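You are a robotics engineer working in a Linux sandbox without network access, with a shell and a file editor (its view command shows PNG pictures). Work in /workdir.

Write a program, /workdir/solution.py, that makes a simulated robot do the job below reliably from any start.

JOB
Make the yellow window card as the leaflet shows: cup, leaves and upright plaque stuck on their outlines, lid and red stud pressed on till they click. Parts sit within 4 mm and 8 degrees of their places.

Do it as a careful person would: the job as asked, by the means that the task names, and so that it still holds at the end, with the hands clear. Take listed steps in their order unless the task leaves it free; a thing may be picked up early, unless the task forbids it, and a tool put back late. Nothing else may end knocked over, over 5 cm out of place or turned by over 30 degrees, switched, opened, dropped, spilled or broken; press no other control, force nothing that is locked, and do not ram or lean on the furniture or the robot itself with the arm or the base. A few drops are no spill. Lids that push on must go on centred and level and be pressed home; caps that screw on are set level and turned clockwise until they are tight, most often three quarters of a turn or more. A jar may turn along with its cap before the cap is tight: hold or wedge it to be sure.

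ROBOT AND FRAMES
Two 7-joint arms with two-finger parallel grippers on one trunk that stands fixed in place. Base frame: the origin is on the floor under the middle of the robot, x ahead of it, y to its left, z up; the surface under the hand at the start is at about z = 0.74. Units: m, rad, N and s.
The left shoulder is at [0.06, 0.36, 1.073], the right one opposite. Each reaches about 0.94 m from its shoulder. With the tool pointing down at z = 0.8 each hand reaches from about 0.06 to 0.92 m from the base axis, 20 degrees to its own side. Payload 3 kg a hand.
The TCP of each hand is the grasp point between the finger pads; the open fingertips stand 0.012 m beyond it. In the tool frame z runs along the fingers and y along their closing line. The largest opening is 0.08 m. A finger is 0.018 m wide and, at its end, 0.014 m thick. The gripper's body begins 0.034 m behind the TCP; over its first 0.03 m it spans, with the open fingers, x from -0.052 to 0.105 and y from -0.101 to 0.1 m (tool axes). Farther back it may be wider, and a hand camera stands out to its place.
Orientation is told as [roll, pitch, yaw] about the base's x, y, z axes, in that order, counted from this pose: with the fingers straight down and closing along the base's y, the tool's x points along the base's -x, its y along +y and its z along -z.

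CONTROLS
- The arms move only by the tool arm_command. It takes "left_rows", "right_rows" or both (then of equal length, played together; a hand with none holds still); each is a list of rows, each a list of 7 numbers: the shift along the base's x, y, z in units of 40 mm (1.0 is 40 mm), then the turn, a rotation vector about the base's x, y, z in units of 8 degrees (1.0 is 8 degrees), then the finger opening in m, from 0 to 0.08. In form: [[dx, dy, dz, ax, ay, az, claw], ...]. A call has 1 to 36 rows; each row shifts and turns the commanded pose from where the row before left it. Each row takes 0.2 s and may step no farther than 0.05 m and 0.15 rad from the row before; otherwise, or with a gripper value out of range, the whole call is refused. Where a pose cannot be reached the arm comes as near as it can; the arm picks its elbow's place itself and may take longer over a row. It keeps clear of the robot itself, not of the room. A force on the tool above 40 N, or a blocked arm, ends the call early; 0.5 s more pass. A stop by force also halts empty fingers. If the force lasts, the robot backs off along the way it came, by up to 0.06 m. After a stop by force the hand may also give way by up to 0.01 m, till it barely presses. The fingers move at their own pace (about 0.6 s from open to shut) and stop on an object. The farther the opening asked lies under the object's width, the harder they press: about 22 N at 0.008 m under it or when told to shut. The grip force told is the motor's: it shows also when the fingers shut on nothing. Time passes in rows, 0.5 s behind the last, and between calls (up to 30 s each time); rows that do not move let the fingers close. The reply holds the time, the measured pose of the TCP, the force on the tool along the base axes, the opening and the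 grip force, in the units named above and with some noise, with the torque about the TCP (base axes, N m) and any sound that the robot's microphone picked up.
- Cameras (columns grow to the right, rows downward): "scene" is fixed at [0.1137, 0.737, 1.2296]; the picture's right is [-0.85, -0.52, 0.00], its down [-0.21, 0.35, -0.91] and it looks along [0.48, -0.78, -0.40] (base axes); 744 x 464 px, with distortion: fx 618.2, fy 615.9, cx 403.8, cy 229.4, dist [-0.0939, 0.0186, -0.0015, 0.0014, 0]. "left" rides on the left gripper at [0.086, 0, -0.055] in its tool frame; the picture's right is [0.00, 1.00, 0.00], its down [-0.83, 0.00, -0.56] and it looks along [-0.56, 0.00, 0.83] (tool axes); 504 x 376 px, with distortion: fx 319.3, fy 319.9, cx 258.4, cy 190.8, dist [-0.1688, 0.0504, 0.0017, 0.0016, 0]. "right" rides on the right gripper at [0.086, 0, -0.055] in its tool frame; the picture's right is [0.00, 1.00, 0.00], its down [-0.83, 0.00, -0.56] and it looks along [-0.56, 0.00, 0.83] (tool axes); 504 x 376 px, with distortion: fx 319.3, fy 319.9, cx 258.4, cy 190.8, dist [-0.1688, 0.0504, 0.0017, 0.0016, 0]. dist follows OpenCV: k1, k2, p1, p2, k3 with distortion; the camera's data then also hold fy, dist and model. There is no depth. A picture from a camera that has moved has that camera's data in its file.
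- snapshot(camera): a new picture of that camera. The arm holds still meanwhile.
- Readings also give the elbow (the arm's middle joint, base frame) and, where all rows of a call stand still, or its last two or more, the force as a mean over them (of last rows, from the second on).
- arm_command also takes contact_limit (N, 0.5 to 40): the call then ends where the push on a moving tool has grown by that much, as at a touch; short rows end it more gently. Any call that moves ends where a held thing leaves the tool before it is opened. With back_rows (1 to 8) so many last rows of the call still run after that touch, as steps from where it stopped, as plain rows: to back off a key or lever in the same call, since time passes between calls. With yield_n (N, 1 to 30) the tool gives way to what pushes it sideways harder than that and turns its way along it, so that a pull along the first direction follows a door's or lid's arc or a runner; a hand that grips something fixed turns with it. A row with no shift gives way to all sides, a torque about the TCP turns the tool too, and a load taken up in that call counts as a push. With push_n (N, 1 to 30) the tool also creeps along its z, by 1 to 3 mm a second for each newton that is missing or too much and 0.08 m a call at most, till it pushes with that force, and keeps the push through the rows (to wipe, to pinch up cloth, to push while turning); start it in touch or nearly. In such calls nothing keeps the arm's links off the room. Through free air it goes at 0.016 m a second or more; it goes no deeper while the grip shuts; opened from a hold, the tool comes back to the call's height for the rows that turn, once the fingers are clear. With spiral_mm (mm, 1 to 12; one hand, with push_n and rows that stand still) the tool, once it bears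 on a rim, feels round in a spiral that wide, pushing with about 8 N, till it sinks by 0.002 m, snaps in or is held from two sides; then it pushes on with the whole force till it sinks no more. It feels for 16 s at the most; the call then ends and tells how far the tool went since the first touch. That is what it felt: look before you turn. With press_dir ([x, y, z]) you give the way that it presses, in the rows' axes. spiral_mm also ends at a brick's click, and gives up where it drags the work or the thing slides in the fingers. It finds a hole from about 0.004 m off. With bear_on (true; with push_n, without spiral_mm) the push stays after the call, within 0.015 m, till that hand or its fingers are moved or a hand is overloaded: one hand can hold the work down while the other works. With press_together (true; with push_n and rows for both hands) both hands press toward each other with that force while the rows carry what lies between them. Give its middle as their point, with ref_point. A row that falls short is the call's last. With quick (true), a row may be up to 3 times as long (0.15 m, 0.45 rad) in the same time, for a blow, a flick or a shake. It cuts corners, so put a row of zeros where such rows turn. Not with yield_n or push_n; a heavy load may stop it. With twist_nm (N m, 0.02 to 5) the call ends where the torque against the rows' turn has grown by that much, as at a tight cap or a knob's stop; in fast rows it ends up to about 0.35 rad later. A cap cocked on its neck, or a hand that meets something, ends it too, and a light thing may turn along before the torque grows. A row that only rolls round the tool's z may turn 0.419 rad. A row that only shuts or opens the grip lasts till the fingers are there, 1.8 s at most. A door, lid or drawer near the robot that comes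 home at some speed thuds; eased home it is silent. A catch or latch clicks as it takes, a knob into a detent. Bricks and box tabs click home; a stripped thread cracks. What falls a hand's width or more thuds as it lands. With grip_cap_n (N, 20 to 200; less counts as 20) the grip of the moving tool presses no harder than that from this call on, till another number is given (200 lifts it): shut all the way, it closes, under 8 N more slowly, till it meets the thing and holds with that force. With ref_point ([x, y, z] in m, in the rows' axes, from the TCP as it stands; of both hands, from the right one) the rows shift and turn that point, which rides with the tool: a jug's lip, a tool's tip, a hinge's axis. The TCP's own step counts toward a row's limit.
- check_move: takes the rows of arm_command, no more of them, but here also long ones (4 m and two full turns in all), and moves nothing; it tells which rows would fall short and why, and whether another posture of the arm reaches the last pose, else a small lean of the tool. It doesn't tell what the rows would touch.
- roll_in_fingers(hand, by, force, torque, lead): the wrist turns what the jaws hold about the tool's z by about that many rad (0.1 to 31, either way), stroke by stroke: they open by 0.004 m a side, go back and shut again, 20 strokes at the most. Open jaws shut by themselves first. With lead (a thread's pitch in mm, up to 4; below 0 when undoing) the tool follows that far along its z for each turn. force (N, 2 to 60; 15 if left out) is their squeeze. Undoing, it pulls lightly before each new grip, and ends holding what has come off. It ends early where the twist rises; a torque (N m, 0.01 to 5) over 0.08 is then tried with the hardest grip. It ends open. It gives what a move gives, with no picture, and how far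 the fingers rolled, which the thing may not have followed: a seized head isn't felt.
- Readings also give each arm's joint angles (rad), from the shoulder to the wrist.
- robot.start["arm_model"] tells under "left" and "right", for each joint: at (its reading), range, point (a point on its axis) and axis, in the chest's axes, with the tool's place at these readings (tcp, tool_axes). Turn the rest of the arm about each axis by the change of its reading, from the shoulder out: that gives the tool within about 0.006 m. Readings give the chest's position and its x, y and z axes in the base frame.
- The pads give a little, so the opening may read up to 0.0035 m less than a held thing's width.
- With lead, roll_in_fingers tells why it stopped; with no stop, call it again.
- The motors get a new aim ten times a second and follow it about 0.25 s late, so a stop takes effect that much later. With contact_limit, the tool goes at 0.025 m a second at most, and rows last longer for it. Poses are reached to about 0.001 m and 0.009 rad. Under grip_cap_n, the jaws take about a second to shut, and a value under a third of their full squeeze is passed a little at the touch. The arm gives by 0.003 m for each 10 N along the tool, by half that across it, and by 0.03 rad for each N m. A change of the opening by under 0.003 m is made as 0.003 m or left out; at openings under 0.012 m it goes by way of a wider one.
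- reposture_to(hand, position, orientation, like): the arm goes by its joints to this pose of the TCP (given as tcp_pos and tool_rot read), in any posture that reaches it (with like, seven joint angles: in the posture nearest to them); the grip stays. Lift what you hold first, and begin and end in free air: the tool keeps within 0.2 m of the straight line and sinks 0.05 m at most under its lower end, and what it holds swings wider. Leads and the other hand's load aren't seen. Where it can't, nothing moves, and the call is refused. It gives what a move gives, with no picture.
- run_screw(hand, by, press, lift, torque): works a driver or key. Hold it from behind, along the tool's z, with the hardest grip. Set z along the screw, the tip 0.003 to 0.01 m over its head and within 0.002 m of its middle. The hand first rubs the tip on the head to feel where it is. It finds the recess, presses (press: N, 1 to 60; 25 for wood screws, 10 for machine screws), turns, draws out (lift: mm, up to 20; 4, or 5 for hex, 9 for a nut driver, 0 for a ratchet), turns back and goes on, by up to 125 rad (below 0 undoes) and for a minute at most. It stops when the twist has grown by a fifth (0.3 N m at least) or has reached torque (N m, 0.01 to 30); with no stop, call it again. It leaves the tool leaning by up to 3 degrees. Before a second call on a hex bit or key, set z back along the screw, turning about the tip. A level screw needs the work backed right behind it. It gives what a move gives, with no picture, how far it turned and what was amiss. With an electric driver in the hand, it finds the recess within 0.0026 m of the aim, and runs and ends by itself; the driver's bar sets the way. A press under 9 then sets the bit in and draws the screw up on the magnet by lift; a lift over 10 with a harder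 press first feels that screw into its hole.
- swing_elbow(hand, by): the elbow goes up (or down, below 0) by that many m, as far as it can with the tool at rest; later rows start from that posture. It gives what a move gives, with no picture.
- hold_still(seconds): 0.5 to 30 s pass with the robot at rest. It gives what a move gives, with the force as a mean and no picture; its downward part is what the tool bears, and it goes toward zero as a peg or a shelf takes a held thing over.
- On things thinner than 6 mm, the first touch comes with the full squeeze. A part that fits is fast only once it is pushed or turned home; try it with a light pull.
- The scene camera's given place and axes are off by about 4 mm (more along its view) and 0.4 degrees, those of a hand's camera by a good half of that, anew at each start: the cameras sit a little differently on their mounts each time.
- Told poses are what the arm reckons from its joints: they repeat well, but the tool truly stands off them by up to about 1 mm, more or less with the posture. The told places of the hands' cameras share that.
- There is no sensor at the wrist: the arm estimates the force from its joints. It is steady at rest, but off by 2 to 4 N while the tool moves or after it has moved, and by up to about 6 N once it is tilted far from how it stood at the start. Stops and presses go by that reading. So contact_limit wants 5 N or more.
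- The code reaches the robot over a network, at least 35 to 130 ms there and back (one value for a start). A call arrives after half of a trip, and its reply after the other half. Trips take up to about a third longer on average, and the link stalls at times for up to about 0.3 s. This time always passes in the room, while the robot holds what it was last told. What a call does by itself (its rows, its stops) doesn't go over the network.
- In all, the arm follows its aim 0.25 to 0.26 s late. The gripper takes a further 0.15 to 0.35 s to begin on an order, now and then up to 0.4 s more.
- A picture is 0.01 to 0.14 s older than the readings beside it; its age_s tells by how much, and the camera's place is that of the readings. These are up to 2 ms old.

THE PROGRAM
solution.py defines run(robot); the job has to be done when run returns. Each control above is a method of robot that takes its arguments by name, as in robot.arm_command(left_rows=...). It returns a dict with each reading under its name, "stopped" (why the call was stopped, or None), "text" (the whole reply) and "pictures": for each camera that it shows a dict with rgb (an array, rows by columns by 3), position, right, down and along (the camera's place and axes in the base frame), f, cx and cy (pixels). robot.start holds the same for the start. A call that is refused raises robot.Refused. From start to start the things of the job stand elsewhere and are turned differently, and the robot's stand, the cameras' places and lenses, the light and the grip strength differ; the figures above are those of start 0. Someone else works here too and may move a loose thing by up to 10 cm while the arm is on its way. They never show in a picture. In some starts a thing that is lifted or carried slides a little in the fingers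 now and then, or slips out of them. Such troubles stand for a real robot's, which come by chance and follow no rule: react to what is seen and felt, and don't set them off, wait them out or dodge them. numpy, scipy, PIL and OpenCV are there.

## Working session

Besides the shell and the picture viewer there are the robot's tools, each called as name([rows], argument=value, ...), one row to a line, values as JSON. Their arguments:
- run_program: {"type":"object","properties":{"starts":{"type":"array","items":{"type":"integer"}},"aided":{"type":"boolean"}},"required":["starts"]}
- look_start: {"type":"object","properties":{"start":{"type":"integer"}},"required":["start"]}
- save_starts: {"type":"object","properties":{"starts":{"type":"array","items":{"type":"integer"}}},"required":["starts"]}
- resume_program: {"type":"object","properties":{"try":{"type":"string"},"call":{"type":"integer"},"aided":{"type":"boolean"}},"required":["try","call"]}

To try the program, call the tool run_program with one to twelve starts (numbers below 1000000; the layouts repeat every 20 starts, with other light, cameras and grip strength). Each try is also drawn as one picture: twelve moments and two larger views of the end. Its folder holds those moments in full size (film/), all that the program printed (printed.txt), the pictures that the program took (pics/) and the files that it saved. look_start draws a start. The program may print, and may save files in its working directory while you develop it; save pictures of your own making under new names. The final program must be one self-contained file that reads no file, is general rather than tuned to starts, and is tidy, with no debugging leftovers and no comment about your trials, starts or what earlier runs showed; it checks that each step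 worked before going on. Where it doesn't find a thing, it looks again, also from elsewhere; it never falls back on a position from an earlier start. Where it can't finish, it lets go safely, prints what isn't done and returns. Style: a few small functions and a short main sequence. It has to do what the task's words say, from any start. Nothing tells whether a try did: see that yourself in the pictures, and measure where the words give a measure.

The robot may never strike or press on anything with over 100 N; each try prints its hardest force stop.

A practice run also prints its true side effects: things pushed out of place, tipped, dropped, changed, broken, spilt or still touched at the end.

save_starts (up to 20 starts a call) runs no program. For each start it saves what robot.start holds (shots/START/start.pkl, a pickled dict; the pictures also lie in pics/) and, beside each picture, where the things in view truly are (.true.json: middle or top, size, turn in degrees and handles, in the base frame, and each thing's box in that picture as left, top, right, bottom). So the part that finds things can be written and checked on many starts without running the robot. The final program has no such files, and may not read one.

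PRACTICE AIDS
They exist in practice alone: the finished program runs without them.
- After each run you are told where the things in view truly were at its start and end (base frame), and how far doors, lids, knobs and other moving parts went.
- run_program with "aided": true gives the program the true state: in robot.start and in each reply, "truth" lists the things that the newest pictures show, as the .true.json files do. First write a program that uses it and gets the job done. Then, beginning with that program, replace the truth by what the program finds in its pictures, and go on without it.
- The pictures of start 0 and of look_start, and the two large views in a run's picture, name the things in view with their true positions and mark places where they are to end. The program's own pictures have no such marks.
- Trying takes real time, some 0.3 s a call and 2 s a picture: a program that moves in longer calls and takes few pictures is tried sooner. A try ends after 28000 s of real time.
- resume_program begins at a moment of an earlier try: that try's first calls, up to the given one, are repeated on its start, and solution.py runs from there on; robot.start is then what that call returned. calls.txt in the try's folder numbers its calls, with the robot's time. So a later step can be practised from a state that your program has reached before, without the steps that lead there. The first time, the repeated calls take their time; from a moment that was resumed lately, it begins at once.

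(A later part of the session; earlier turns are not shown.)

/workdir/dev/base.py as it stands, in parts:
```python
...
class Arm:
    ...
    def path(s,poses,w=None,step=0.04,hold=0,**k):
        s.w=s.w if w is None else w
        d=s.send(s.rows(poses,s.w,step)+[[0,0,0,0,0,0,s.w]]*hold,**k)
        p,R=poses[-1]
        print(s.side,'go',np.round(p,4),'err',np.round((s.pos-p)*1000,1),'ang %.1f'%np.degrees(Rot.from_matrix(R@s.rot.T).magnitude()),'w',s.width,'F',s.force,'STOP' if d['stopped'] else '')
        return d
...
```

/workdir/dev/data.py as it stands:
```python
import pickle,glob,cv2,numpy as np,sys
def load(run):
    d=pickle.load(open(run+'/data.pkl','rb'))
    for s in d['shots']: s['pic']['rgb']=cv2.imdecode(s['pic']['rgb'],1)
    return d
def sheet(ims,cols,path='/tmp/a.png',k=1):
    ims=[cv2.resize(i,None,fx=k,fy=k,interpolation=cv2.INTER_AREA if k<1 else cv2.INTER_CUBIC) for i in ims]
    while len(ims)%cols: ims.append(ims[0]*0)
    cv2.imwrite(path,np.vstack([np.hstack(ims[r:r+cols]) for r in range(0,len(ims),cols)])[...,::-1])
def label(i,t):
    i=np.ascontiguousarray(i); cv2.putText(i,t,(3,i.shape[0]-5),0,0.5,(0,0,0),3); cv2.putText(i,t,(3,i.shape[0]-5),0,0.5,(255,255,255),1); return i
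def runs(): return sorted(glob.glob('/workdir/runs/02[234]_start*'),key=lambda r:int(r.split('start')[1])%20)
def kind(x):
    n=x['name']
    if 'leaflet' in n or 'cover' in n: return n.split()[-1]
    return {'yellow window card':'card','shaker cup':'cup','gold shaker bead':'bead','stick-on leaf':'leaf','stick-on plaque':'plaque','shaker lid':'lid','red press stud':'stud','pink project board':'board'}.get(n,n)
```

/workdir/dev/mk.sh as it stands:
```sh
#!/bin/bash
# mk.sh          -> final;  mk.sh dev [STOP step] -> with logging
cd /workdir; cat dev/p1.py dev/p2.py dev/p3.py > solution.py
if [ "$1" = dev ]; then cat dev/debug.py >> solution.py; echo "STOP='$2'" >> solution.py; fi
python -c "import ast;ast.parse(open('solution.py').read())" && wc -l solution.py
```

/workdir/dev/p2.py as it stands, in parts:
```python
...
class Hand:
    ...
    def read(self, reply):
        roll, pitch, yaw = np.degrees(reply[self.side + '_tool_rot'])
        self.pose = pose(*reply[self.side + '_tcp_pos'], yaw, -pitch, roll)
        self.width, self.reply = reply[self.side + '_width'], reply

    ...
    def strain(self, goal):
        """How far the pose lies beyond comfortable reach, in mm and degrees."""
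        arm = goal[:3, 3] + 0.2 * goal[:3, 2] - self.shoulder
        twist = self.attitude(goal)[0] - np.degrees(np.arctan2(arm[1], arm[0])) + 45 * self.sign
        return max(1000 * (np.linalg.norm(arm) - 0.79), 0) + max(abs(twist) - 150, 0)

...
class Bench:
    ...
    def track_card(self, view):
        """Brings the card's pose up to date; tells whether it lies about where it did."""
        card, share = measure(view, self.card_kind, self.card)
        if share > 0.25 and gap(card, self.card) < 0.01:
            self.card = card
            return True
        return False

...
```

View /workdir/runs/025_start200/film.png

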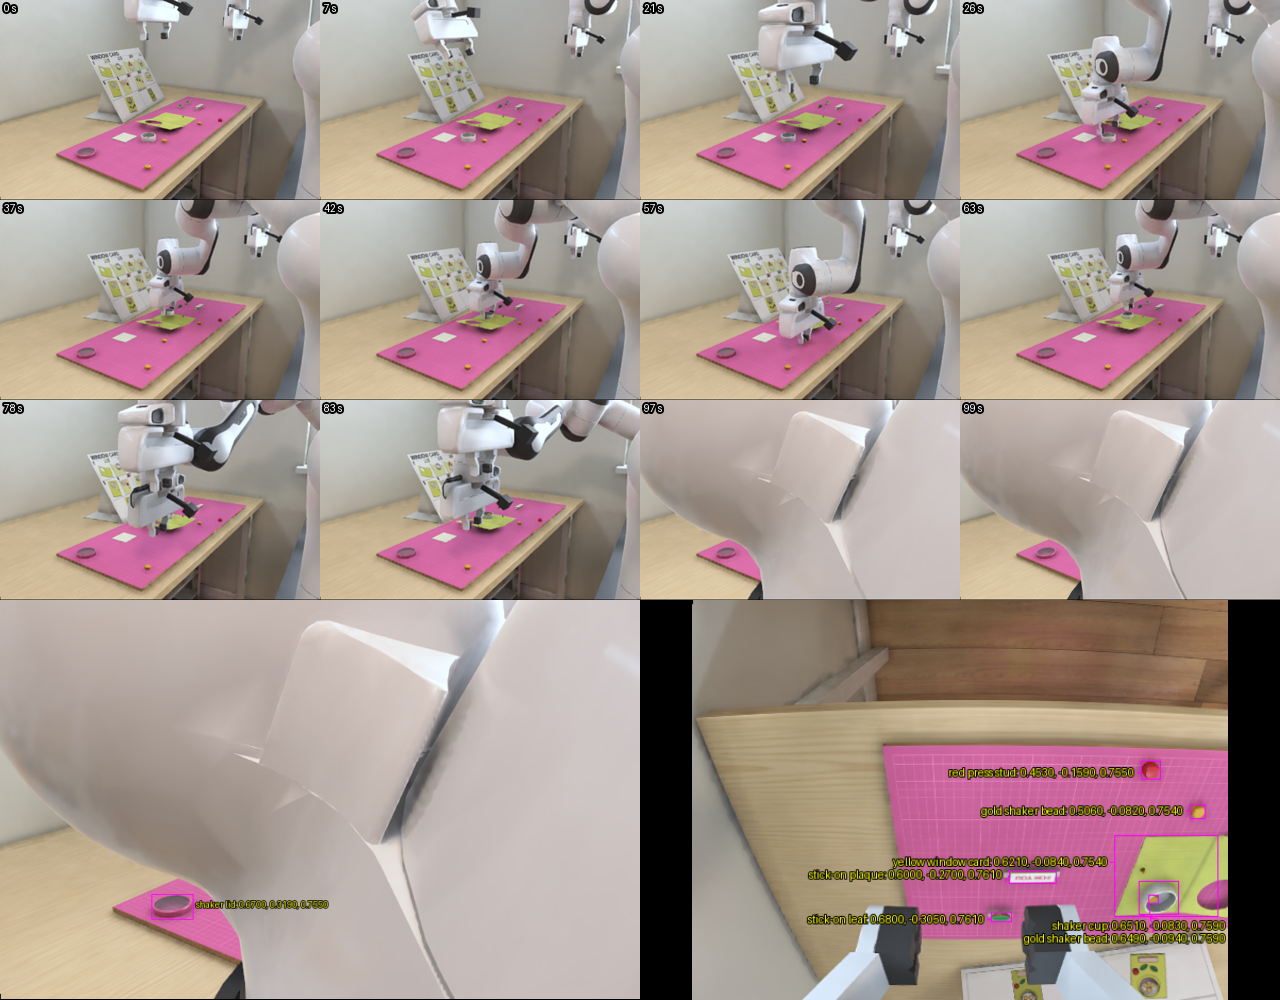

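```bash
cd /workdir; python - <<'E'
s=open('dev/p2.py').read()
s=s.replace("""        \"\"\"How far the pose lies beyond comfortable reach, in mm and degrees.\"\"\"
""","""        \"\"\"How far the pose lies beyond comfortable reach or on the other hand's side, in mm and degrees.\"\"\"
""")
s=s.replace("""        return max(1000 * (np.linalg.norm(arm) - 0.79), 0) + max(abs(twist) - 150, 0)""","""        across = -1000 * self.sign * goal[1, 3]
        return np.maximum([1000 * np.linalg.norm(arm) - 790, abs(twist) - 150, across - 170, across / 200], 0).sum()""")
s=s.replace("share > 0.25 and gap","share > 0.15 and gap")
open('dev/p2.py','w').write(s)
E
cat > dev/shots.py <<'E'
import sys,glob,pickle,cv2,numpy as np; sys.path.insert(0,'/workdir/dev')
from data import sheet,label
def get(run):
    S=pickle.load(open(glob.glob('/workdir/runs/'+run)[0]+'/shots.pkl','rb'))
    for s in S: s['pic']['rgb']=cv2.imdecode(s['pic']['rgb'],1)
    return S
if __name__=='__main__':
    S=get(sys.argv[1]); ns=[int(a) for a in sys.argv[4:]]
    sheet([label(np.ascontiguousarray(s['pic']['rgb'][::-1,::-1]),f"{s['n']} {s['who'][-1]}") for s in S if s['n'] in ns or not ns],int(sys.argv[2]),k=float(sys.argv[3]))
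E
python dev/shots.py '025*' 3 1 21 23 30 40 42 47; dev/mk.sh dev
```

```text
947 solution.py
```

View /tmp/a.png

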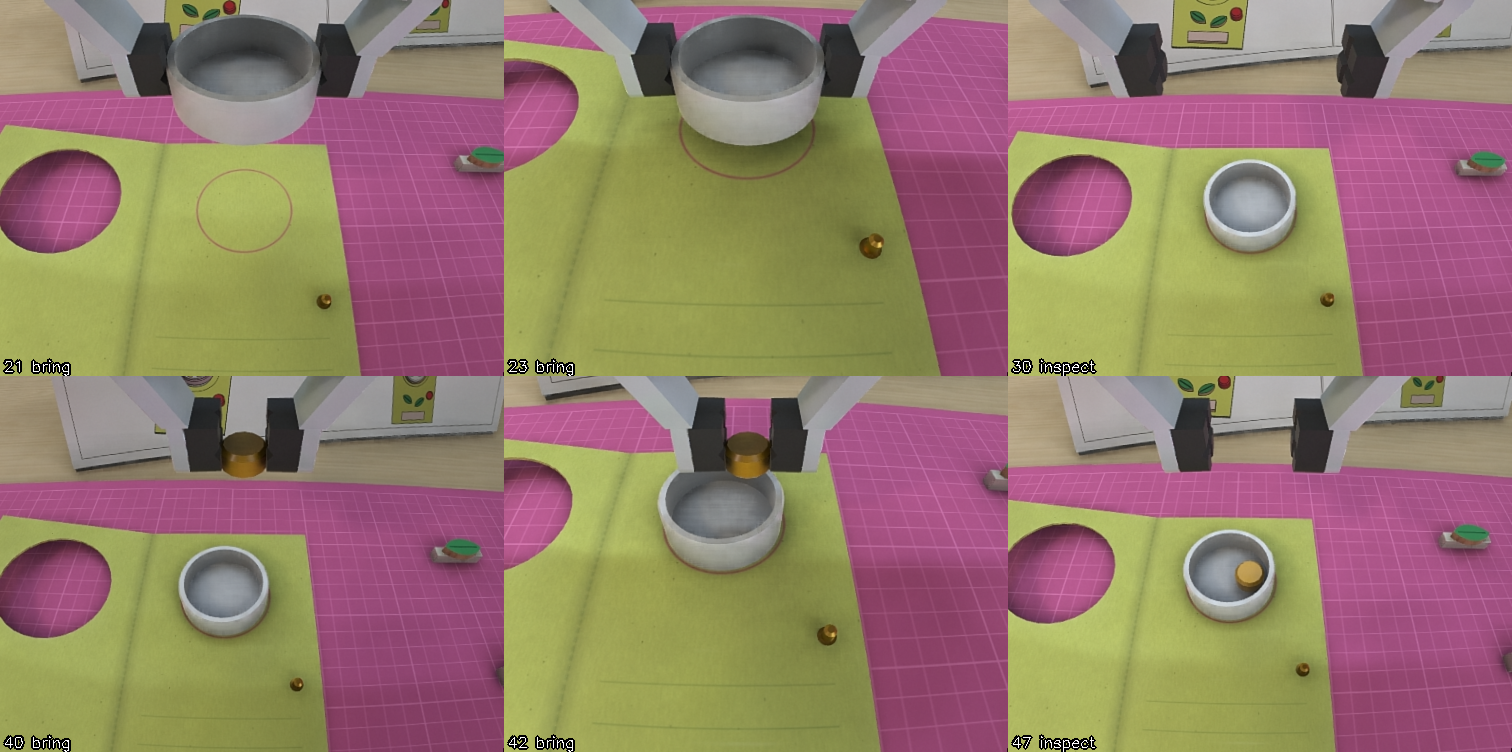

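run_program(starts=[200], aided=true)

```text
start 200: the program ran to its end; ended at 320 s after 217 calls; force stops 0; side effects: none; picture: runs/026_start200/film.png
truly, at the start (base frame, m): yellow window card middle [0.62, -0.085, 0.754], turned -90.0 degrees; shaker cup middle [0.584, 0.134, 0.758], turned -61.0 degrees; gold shaker bead middle [0.506, -0.082, 0.754], turned -30.0 degrees; gold shaker bead middle [0.529, 0.123, 0.754], turned -92.0 degrees; gold shaker bead middle [0.472, 0.286, 0.754], turned 14.0 degrees; stick-on leaf middle [0.68, -0.235, 0.761], turned -90.0 degrees; stick-on leaf middle [0.68, -0.305, 0.761], turned -90.0 degrees; stick-on plaque middle [0.6, -0.27, 0.761], turned -90.0 degrees; shaker lid middle [0.67, 0.319, 0.755], turned 59.0 degrees; red press stud middle [0.453, -0.159, 0.755], turned 50.0 degrees; yellow window card cover middle [0.611, 0.014, 0.76], turned to 11.0 degrees (shut 180.0, open 0.0); pink project board middle [0.59, -0.035, 0.749], turned -90.0 degrees
truly, at the end (base frame, m): yellow window card middle [0.587, -0.085, 0.754], turned -91.0 degrees; shaker cup middle [0.62, -0.085, 0.759], turned -62.0 degrees; gold shaker bead middle [0.614, -0.076, 0.759], turned -30.0 degrees; gold shaker bead middle [0.629, -0.094, 0.759], turned -83.0 degrees; gold shaker bead middle [0.63, -0.078, 0.759], turned 24.0 degrees; stick-on leaf middle [0.68, -0.235, 0.761], turned -90.0 degrees; stick-on leaf middle [0.68, -0.305, 0.761], turned -90.0 degrees; stick-on plaque middle [0.6, -0.27, 0.761], turned -90.0 degrees; shaker lid middle [0.62, -0.085, 0.765], turned 58.0 degrees; red press stud middle [0.453, -0.159, 0.755], turned 50.0 degrees
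truly, parts that move: yellow window card cover turns from 180 (shut) to 0 (open) degrees: 11 at the start, 11 to 12.6 on the way, 11.8 at the end
Not done: lid, fold, stud, first leaf, second leaf, plaque (the card is not in sight).
```

```bash
cd /workdir; grep -n '' runs/026*/log.txt | sed -n '/step lid/,$p' | cut -d: -f2- | grep -v snap.[lr] | cut -c1-170 | head -60
```

```text
102 === step lid
109     l {'contact_limit': 8} z 0.7651 w 0.0719 F [-0.5, -0.8, 2.0]  
110     l {'grip_cap_n': 200} z 0.7651 w 0.0546 F [-0.4, -0.9, 2.0]  
111 grasp True left lid [669.9 319.3 750.2][-0.0 0.2 0.0] grip [ 0. -0.  0.]
113 check_hold True lid 0.75 [-0.1 0.4 -14.0][0.0 -0.1 -0.4] Terr[-1.0 -0.1 1.6] yaw59.0 tilt1
113 track_card True 0.54 [620.3 -84.9 751.2][-90.1 0.6 0.0] Terr[-0.7 0.2 1.2] yaw-90.0 tilt0
115 check_hold True lid 1.0 [-0.3 0.0 -13.8][0.0 0.4 -0.6] Terr[-0.8 0.4 1.8] yaw59.0 tilt1
115 track_card True 0.36 [619.9 -85.0 751.1][-90.1 0.5 0.0] Terr[-1.1 0.0 1.1] yaw-90.0 tilt0
117     l {'contact_limit': 6} z 0.7768 w 0.0546 F [0.4, -0.1, 1.7] stopped in row 6 (left hand): the force on the tool changed  
118     l {'contact_limit': 25} z 0.7754 w 0.0546 F [0.5, -0.4, 2.8] stopped in row 10 (left hand): the force on the tool changed snap
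119     l {'grip_cap_n': 200} z 0.7742 w 0.0667 F [0.9, 0.6, 0.2]  
122 track_card True 0.63 [621.2 -85.2 751.3][-90.1 0.3 -0.0] Terr[-0.8 -0.2 1.3] yaw-90.0 tilt0
122 inspect lid [-3.5 31.4 7.7][90.1 1.0 0.3]Terr[0.5 0.3 -1.0] yaw59.0 tilt0
129     r {'contact_limit': 8} z 0.7752 w 0.0722 F [0.5, -0.1, 0.1]  
130     r {'grip_cap_n': 200} z 0.7753 w 0.0546 F [0.0, 0.7, -0.4]  
131 grasp True right lid [653.0 -81.8 758.6][-0.0 0.9 -0.0] grip [ 0. -0.  0.]
133 check_hold True lid 1.0 [-2.1 0.1 -13.7][-0.0 -0.8 0.1] Terr[-0.1 0.3 1.0] yaw59.0 tilt0
133 track_card True 0.53 [621.2 -85.3 751.6][-89.9 0.2 -0.1] Terr[-0.8 -0.3 1.6] yaw-90.0 tilt0
135 check_hold True lid 1.0 [-2.2 -0.3 -13.9][-0.0 -0.6 0.1] Terr[-0.4 -0.1 0.9] yaw59.0 tilt1
135 track_card True 0.3 [621.2 -85.2 751.6][-90.0 0.3 -0.2] Terr[-0.8 -0.2 1.6] yaw-90.0 tilt0
137     r {'contact_limit': 6} z 0.7753 w 0.0546 F [-0.1, 0.1, 1.1] stopped in row 7 (right hand): the force on the tool changed 
138     r {'contact_limit': 25} z 0.7744 w 0.0542 F [0.6, 0.4, 2.4] stopped in row 10 (right hand): the force on the tool change 
139     r {'grip_cap_n': 200} z 0.7733 w 0.0663 F [-0.1, 0.7, -0.3]  
142 track_card True 0.59 [621.9 -85.4 751.5][-89.9 0.2 -0.2] Terr[-0.1 -0.4 1.5] yaw-90.0 tilt0
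142 inspect lid [0.2 31.9 7.4][89.9 0.8 0.2]Terr[1.8 -0.6 -1.2] yaw58.0 tilt0
148     r {'contact_limit': 8} z 0.7752 w 0.0725 F [-0.3, 0.4, -0.4]  
149     r {'grip_cap_n': 200} z 0.7752 w 0.0542 F [-0.2, 0.3, -0.3]  
150 grasp True right lid [653.5 -85.5 759.0][-0.0 0.8 -0.0] grip [ 0. -0.  0.]
152 check_hold True lid 1.0 [-1.9 0.1 -13.8][-0.0 -1.0 0.2] Terr[-1.0 -0.3 1.5] yaw58.0 tilt1
152 track_card True 0.54 [621.5 -85.2 751.5][-89.9 0.2 -0.2] Terr[-0.5 -0.2 1.5] yaw-90.0 tilt0
154 check_hold True lid 1.0 [-1.6 0.1 -13.4][-0.0 -0.6 0.1] Terr[-0.9 0.2 1.7] yaw58.0 tilt1
154 track_card True 0.3 [621.5 -85.1 751.7][-90.0 0.2 -0.1] Terr[-0.5 -0.0 1.7] yaw-90.0 tilt0
156     r {'contact_limit': 6} z 0.7751 w 0.0542 F [-0.6, 1.0, 0.5] stopped in row 7 (right hand): the force on the tool changed 
157     r {'contact_limit': 25} z 0.775 w 0.0542 F [-0.1, 0.2, 1.7] stopped in row 9 (right hand): the force on the tool changed 
158     r {'grip_cap_n': 200} z 0.7739 w 0.0663 F [0.1, 0.6, -0.6]  
161 track_card True 0.59 [622.0 -84.9 751.5][-90.0 0.2 -0.2] Terr[0.0 0.1 1.5] yaw-90.0 tilt0
161 inspect lid [-0.1 32.7 7.1][90.0 1.0 0.3]Terr[1.7 0.2 -1.5] yaw58.0 tilt0
167     r {'contact_limit': 8} z 0.7746 w 0.0725 F [-0.3, 0.2, -0.1]  
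168     r {'grip_cap_n': 200} z 0.7746 w 0.0542 F [-0.5, 0.1, -0.1]  
169 grasp True right lid [654.7 -85.0 758.4][-0.0 1.0 0.1] grip [ 0. -0.  0.]
171 check_hold True lid 1.0 [-1.0 0.1 -13.3][-0.0 -0.9 0.1] Terr[-0.1 -0.1 1.6] yaw58.0 tilt1
171 track_card False 0.03 [622.0 -84.9 751.5][-90.0 0.2 -0.2] Terr[1.0 0.1 -74.5] yaw-90.0 tilt1
183 survey {'cup': 0, 'lid': 0, 'bead': 3, 'stud': 0, 'leaf': 0, 'plaque': 1} card [622.0 -84.9 751.5][-90.0 0.2 -0.2]
195 survey {'cup': 0, 'lid': 0, 'bead': 6, 'stud': 1, 'leaf': 1, 'plaque': 0} card [622.0 -84.9 751.5][-90.0 0.2 -0.2]
207 survey {'cup': 0, 'lid': 0, 'bead': 1, 'stud': 0, 'leaf': 0, 'plaque': 0} card [622.0 -84.9 751.5][-90.0 0.2 -0.2]
210     r {'contact_limit': 6} z 0.8057 w 0.0542 F [0.9, -0.2, -0.8]  
211     r {'contact_limit': 6} z 0.7773 w 0.0542 F [0.7, 0.4, 0.2] stopped in row 9 (right hand): the force on the tool changed 
212     r {'grip_cap_n': 200} z 0.7773 w 0.0663 F [0.8, 0.5, 0.0]  
```

```bash
cd /workdir; ls; cat dev/mk.sh; cat dev/p1.py
```

```text
dev
pics
runs
shots
solution.py
start0
#!/bin/bash
# mk.sh          -> final;  mk.sh dev [STOP step] -> with logging
cd /workdir; cat dev/p1.py dev/p2.py dev/p3.py > solution.py
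if [ "$1" = dev ]; then cat dev/debug.py >> solution.py; echo "STOP='$2'" >> solution.py; fi
python -c "import ast;ast.parse(open('solution.py').read())" && wc -l solution.py
"""Makes the yellow window card: cup, beads, lid, fold, stud, leaves and plaque.

Poses are 4 x 4 matrices in metres. A thing's origin is the middle of its foot and it is
gripped along its y. A hand's origin is its TCP, with x away from its camera and z up the
fingers. The card's origin lies under the middle of its back panel, with x away from the
hinge and y toward the window.
"""
from collections import namedtuple

import cv2
import numpy as np
from scipy.spatial.transform import Rotation

TABLE, BOARD = 0.740, 0.750
HOVER, CLOSE = 0.075, 0.03
TRIES = 6


class Unfinished(Exception):
    """A step cannot be done."""


# ---------------------------------------------------------------- poses

def pose(x=0.0, y=0.0, z=0.0, yaw=0.0, lean=0.0, roll=0.0):
    """Angles in degrees; a positive lean points the fingers away from the camera."""
    out = np.eye(4)
    out[:3, :3] = Rotation.from_euler('xyz', [roll, -lean, yaw], degrees=True).as_matrix()
    out[:3, 3] = x, y, z
    return out


def angles(of):
    roll, pitch, yaw = Rotation.from_matrix(of[:3, :3]).as_euler('xyz', degrees=True)
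    return np.array([yaw, -pitch, roll])


def wrap(angle, middle=0.0, period=360.0):
    return (angle - middle + period / 2) % period - period / 2 + middle


def carry(by, points):
    return points @ by[:3, :3].T + by[:3, 3]


def within(frame, thing):
    return np.linalg.inv(frame) @ thing


def raised(thing, height):
    return pose(z=height) @ thing


def gap(a, b):
    return np.linalg.norm(a[:2, 3] - b[:2, 3])


def nearest(things, to, limit=np.inf):
    return min((t for t in things if gap(t, to) < limit), key=lambda t: gap(t, to), default=None)


# ---------------------------------------------------------------- what the parts look like

def edges(corners, wall=0.0, step=3.0):
    """Short edges along (x, y, z) corners in mm, the inside to their left, over a wall."""
    corners = np.array(corners, float)
    points = [np.linspace(a, b, int(np.linalg.norm(b - a) / step) + 1, endpoint=False)
              for a, b in zip(corners, corners[1:])]
    points = np.vstack(points + [corners[-1]])
    points = np.c_[points, np.full(len(points), wall)] / 1000
    return np.stack([points[:-1], points[1:]], 1)


def circle(radius, z, wall=0.0, count=40):
    turn = np.linspace(0, 2 * np.pi, count + 1)
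    return edges(np.c_[radius * np.cos(turn), radius * np.sin(turn), z + 0 * turn], wall, np.inf)


def oblong(x, y, z, wall=0.0):
    return edges([(x, y, z), (-x, y, z), (-x, -y, z), (x, -y, z), (x, y, z)], wall)


def leaf_outline():
    side = [(13.7 * t, 6.5 * (1 - t * t), 5.4) for t in np.linspace(1, -1, 17)]
    return edges(side + [(-x, -y, z) for x, y, z in side[1:]])


def open_card_outline():
    back = edges([(-50, -75, 1.3), (50, -75, 1.3), (50, 75, 1.3), (-50, 75, 1.3)], 1.3, 4)
    cover = np.vstack([edges([(0, 75, 0), (-100, 75, 0), (-100, -75, 0), (0, -75, 0)], 1.3, 12),
                       circle(33, 0, count=24)[:, ::-1] + [-0.05, 0.03, 0, 0]])
    cover[..., :3] = carry(pose(-0.05, 0, 0.0013, lean=-12), cover[..., :3])
    return np.vstack([back, cover])


def pads_outline():
    pad = edges([(9, 40.2, -0.3), (9, 40.3, 6.2), (9, 48.5, 6.4), (-9, 48.2, 6.8),
                 (-9, 49.5, 6.6), (-9, 49.3, -8.6), (-9, 38.5, -8.4)], step=2)
    return np.vstack([pad, pad[:, ::-1] * [1, -1, 1, 1]])


# Hue, its spread, and the least and most saturation.
COLOURS = {'pink': (-30, 22, 0.25, 1), 'gold': (37, 13, 0.42, 1), 'red': (-3, 13, 0.42, 1),
           'green': (135, 45, 0.15, 1), 'yellow': (66, 20, 0.25, 0.75), 'wood': (35, 14, 0.21, 0.45),
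           'white': (0, 180, 0, 0.22), 'any': (0, 180, 0, 1)}

# Across the outline the tone falls by the contrast at least; period is the turn that looks alike.
Look = namedtuple('Look', 'outline colour tone contrast share radius height period')
LOOKS = {
    'card': Look(open_card_outline(), 'yellow', 'yellow', 0.06, 0.4, 0.09, 0.008, 360),
    'shut card': Look(np.vstack([oblong(50, 75, 2.6, 2.6), circle(33, 2.6)[:, ::-1] + [0, 0.03, 0, 0]]),
                      'yellow', 'yellow', 0.06, 0.4, 0.09, 0.003, 360),
    'cup': Look(np.vstack([circle(23.7, 16.5, 16.5), circle(20.9, 16.5)[:, ::-1]]),
                'white', 'white', 0.025, 0.6, 0.024, 0.016, 0),
    'lid': Look(circle(25, 9.8), 'pink', 'green', 0.025, 0.65, 0.028, 0.010, 0),
    'bead': Look(circle(7.75, 8.2, 6.2), 'gold', 'warm', 0.05, 0.35, 0.008, 0.008, 0),
    'stud': Look(circle(8.1, 8.3, 7.8), 'red', 'warm', 0.05, 0.35, 0.009, 0.008, 0),
    'leaf': Look(leaf_outline(), 'green', 'green', 0.07, 0.5, 0.014, 0.013, 180),
    'plaque': Look(oblong(8, 27.9, 5), 'white', 'white', 0.03, 0.6, 0.029, 0.013, 180),
}
PADS = Look(pads_outline(), 'any', 'dark', 0.06, 0.5, 0, 0, 0)


# ---------------------------------------------------------------- seeing

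class View:
    """A hand camera's picture, its place corrected by the camera's mounting error."""

    def __init__(self, picture, mount=np.eye(4)):
        told = pose(*picture['position'])
        told[:3, :3] = np.array([picture['right'], picture['down'], picture['along']]).T
        self.picture, self.pose = picture, told @ mount
        self.eye = self.pose[:3, 3]
        rgb = cv2.GaussianBlur(picture['rgb'].astype(np.float32), (0, 0), 0.6) + 2
        r, g, b = cv2.split(rgb / cv2.GaussianBlur(rgb.sum(2), (0, 0), 12)[..., None])
        self.tone = {'warm': r - b, 'green': g - r, 'yellow': 2 * g - r - b,
                     'white': np.minimum(np.minimum(r, g), b), 'dark': -rgb.max(2) / 255}
        hue, sat, _ = cv2.split(cv2.cvtColor(rgb / 255, cv2.COLOR_RGB2HSV))
        self.colour = {name: np.float32((abs(wrap(hue - mid)) <= spread) & (low <= sat) & (sat <= high))
                       for name, (mid, spread, low, high) in COLOURS.items()}
        rows, columns = np.indices(hue.shape)
        self.colour['white'][(rows > 0.72 * len(hue)) & (abs(columns - picture['cx']) > 0.33 * picture['f'])] = 0

    def pixels(self, points):
        lens = self.picture
        seen = (points - self.eye) @ self.pose[:3, :3]
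        x, y = np.moveaxis(np.clip(seen[..., :2] / np.maximum(seen[..., 2:], 1e-3), -2, 2), -1, 0)
        k1, k2, p1, p2, k3 = lens['dist']
        rr = x * x + y * y
        gain = 1 + rr * (k1 + rr * (k2 + rr * k3))
        x, y = x * gain + 2 * p1 * x * y + p2 * (rr + 2 * x * x), y * gain + 2 * p2 * x * y + p1 * (rr + 2 * y * y)
        return np.stack([lens['cx'] + lens['f'] * x, lens['cy'] + lens['fy'] * y], -1)

    def shows(self, thing):
        """Whether the thing's place lies well inside the picture, clear of the fingers."""
        column, row = self.pixels(thing[:3, 3]) / self.picture['rgb'].shape[1::-1]
        return 0.1 < column < 0.9 and 0.12 < row < 0.64


def sample(image, pixels):
    return cv2.remap(image, np.float32(pixels), None, cv2.INTER_LINEAR, borderValue=np.nan)


def plane(x, y, z, cell):
    """A level grid of points over the ranges x and y."""
    xs, ys = np.mgrid[x[0]:x[1]:cell, y[0]:y[1]:cell]
    return np.dstack([xs, ys, z + 0 * xs])


def edges_near(view, look, thing, reach):
    """The outline's points, the picture's edges within reach (pixels) of them and their normals."""
    ends, wall = look.outline[..., :3].copy(), look.outline[:, 0, 3]
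    eye = within(thing, view.pose)[:3, 3]
    ends[..., 2] -= (wall * (np.cross(eye - ends[:, 0], ends[:, 1] - ends[:, 0])[:, 2] > 0))[:, None]
    drawn = view.pixels(carry(thing, ends))
    normal = (drawn[:, 1] - drawn[:, 0])[:, ::-1] * [-1, 1]
    normal /= np.linalg.norm(normal, axis=1, keepdims=True) + 1e-9
    steps = np.arange(-reach, reach + 0.01, 0.125)
    across = drawn.mean(1)[:, None] + steps[:, None] * normal[:, None]
    side = 1.25 * normal[:, None]
    tone = view.tone[look.tone]
    fall = np.nan_to_num(sample(tone, across - side) - sample(tone, across + side)) / look.contrast
    fall *= sample(cv2.dilate(view.colour[look.colour], np.ones((7, 7))), across) > 0.5
    best = (np.minimum(fall, 3) + 0.1 * fall - 0.5 * abs(steps) / reach).argmax(1)
    fall *= abs(steps - steps[best, None]) < 2
    peak = np.maximum(fall - 0.8 * fall.max(1, keepdims=True), 0) + 1e-9
    found = drawn.mean(1) + (peak @ steps / peak.sum(1))[:, None] * normal
    return ends.mean(1), found, normal, fall.max(1) > 1


def fit(view, look, guess, spread, reach=0.005):
    """Lays the outline on the picture's edges. Gives the pose and the share of edges that agree.

    spread is how far the guess may be off: mm along its x, y, z, then yaw, lean, roll in degrees.
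    """
    def moved(by):
        return guess @ pose(*by[:3] / 1000, *by[3:])

    def miss(by):
        return ((view.pixels(carry(moved(by), points)) - found) * normal).sum(1)

    change, prior = np.zeros(6), np.array(spread, float) ** -2
    reach *= view.picture['f'] / np.linalg.norm(guess[:3, 3] - view.eye)
    for span in np.maximum([reach, reach * 0.7, reach * 0.4, reach * 0.2, 0], 3):
        points, found, normal, strong = edges_near(view, look, moved(change), span)
        slope = np.array([miss(change + small) - miss(change) for small in 0.01 * np.eye(6)]) * 100
        for slack in span / np.array([1, 2, 3, 5]):
            error = miss(change)
            weighted = slope * strong / (1 + (error / slack) ** 2) ** 2 / (2 * slack) ** 2
            change -= np.linalg.solve(weighted @ slope.T + np.diag(prior), weighted @ error + prior * change)
    return moved(change), np.mean(strong & (abs(miss(change)) < 1.3))


def guesses(view, look, board):
    """Rough poses, on or beside the board, where the picture falls off in tone along the outline."""
    cell = 0.007 if look.period == 360 else 0.002
    grid = plane(board[0] + [-0.1, 0.1], board[1] + [-0.12, 0.12], BOARD + look.height, cell)
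    pixels = view.pixels(grid)
    tone = sample(view.tone[look.tone], pixels)
    own, pink, wood = (np.nan_to_num(sample(view.colour[c], pixels)) for c in (look.colour, 'pink', 'wood'))
    ground = cv2.GaussianBlur(pink + wood, (0, 0), (0.007 + look.radius) / cell) > 0.55
    ground |= (abs(grid[..., :2] - board.mean(1)) < np.ptp(board, axis=1) / 2 + 0.01).all(2)
    core = 2 * round(0.35 * look.radius / cell) + 1
    cells = np.flatnonzero(ground & ((cv2.blur(own, (core, core)) > 0.45) | (look.colour == 'pink')))
    ends = look.outline[..., :3]
    outward = np.cross(ends[:, 1] - ends[:, 0], [0, 0, 1])
    outward *= cell / np.linalg.norm(outward, axis=1, keepdims=True)
    yaws = np.arange(0, max(look.period, 1), 5 if look.period == 360 else 10)
    scores = np.zeros((len(yaws), len(cells)))
    for score, yaw in zip(scores, yaws):
        inner, outer = (np.rint(carry(pose(yaw=yaw), ends.mean(1) + way * outward) / cell).astype(int)
                        @ [grid.shape[1], 1, 0] for way in (-1, 1))
        fall = tone.take(cells[:, None] + inner, mode='clip') - tone.take(cells[:, None] + outer, mode='clip')
        score += np.fmin(np.fmax(fall / look.contrast / 1.5, 0), 1).mean(1)
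    places, best = grid.reshape(-1, 3)[cells, :2], scores.max(0, initial=0)
    for _ in range(6):
        if best.max(initial=0) < 0.45:
            break
        at = best.argmax()
        yield pose(*places[at], BOARD + 0.008 * (look.period == 180), yaws[scores[:, at].argmax()])
        best[np.linalg.norm(places - places[at], axis=1) < 1.4 * look.radius] = 0


def measure(view, kind, guess):
    """The pose of a resting thing near the guess, and how well it is seen."""
    look = LOOKS[kind]
    if look.period == 360:
        return fit(view, look, guess, (10, 10, 1, 5, 0.5, 0.5), 0.012)
    if kind in ('cup', 'lid'):
        tilts = [pose(), pose(lean=15), pose(lean=-15), pose(roll=15), pose(roll=-15)]
        fits = [fit(view, look, guess @ tilt, (8, 8, 6, 0.1, 8, 8)) for tilt in tilts]
        return max(fits, key=lambda f: f[1] + 3 * f[0][2, 2])
    spread = [8, 8, 6, 10 if look.period else 0.1, 0.1, 0.1]
    thing, share = fit(view, look, guess, spread)
    level = min((TABLE, BOARD), key=lambda z: abs(z - thing[2, 3]))
    if kind in ('bead', 'stud') and abs(level - thing[2, 3]) < 0.004:
        spread[2] = 1
        return fit(view, look, raised(thing, level - thing[2, 3]), spread)
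    return thing, share


def find(views, kind, board):
    """The things of this kind that the pictures show, best seen first."""
    look, things = LOOKS[kind], []
    fits = [(*measure(view, kind, guess), view) for view in views for guess in guesses(view, look, board)]
    for thing, share, view in sorted(fits, key=lambda f: -f[1]):
        if kind == 'plaque':
            turned = thing @ pose(yaw=180)
            thing = max(thing, turned, key=lambda t: lettering(view, t))
            share *= lettering(view, thing) > 0.4
        resting = TABLE - 0.01 < thing[2, 3] < BOARD + 0.025
        if share > look.share and resting and nearest(things, thing, look.radius) is None:
            things.append(thing)
    return things


def find_board(views):
    """The x and y ranges of the pink board."""
    grid = plane((0.25, 1.05), (-0.65, 0.65), BOARD, 0.002)
    pink = np.any([sample(view.colour['pink'], view.pixels(grid)) > 0.5 for view in views], 0)
    pink = cv2.morphologyEx(np.uint8(pink), cv2.MORPH_OPEN, np.ones((15, 15)))
    if pink.sum() < 10000:
        raise Unfinished('the board is not in sight')
    return np.percentile(grid[pink > 0, :2], [0.3, 99.7], axis=0).T


def lettering(view, plaque):
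    """How well the plaque reads FOR YOU with the top of the letters toward its x."""
    letters = cv2.putText(np.zeros((60, 300), np.uint8), 'FOR YOU', (5, 50), cv2.FONT_HERSHEY_SIMPLEX, 1.8, 255, 7)
    x, y, width, height = cv2.boundingRect(letters)
    letters = np.pad(cv2.resize(np.float32(letters[y:y + height, x:x + width]), (170, 26)), 8)
    grid = plane((-0.0051, 0.0053), (-0.0231, 0.0233), 0.005, 0.00025)[::-1, ::-1]
    ink = -np.nan_to_num(sample(view.tone['white'], view.pixels(carry(plaque, grid))))
    return cv2.matchTemplate(ink, cv2.GaussianBlur(letters, (0, 0), 2), cv2.TM_CCOEFF_NORMED).max()


def mounting_error(picture, hand):
    """The camera's true pose in its told one, from where the open hand's pads show."""
    view = View(picture)
    pads, share = fit(view, PADS, hand, (3, 3, 3, 0.25, 0.25, 0.25), 0.006)
    if share < PADS.share:
        raise Unfinished('a hand camera does not show its fingers')
    return within(view.pose, hand @ within(pads, view.pose))
```

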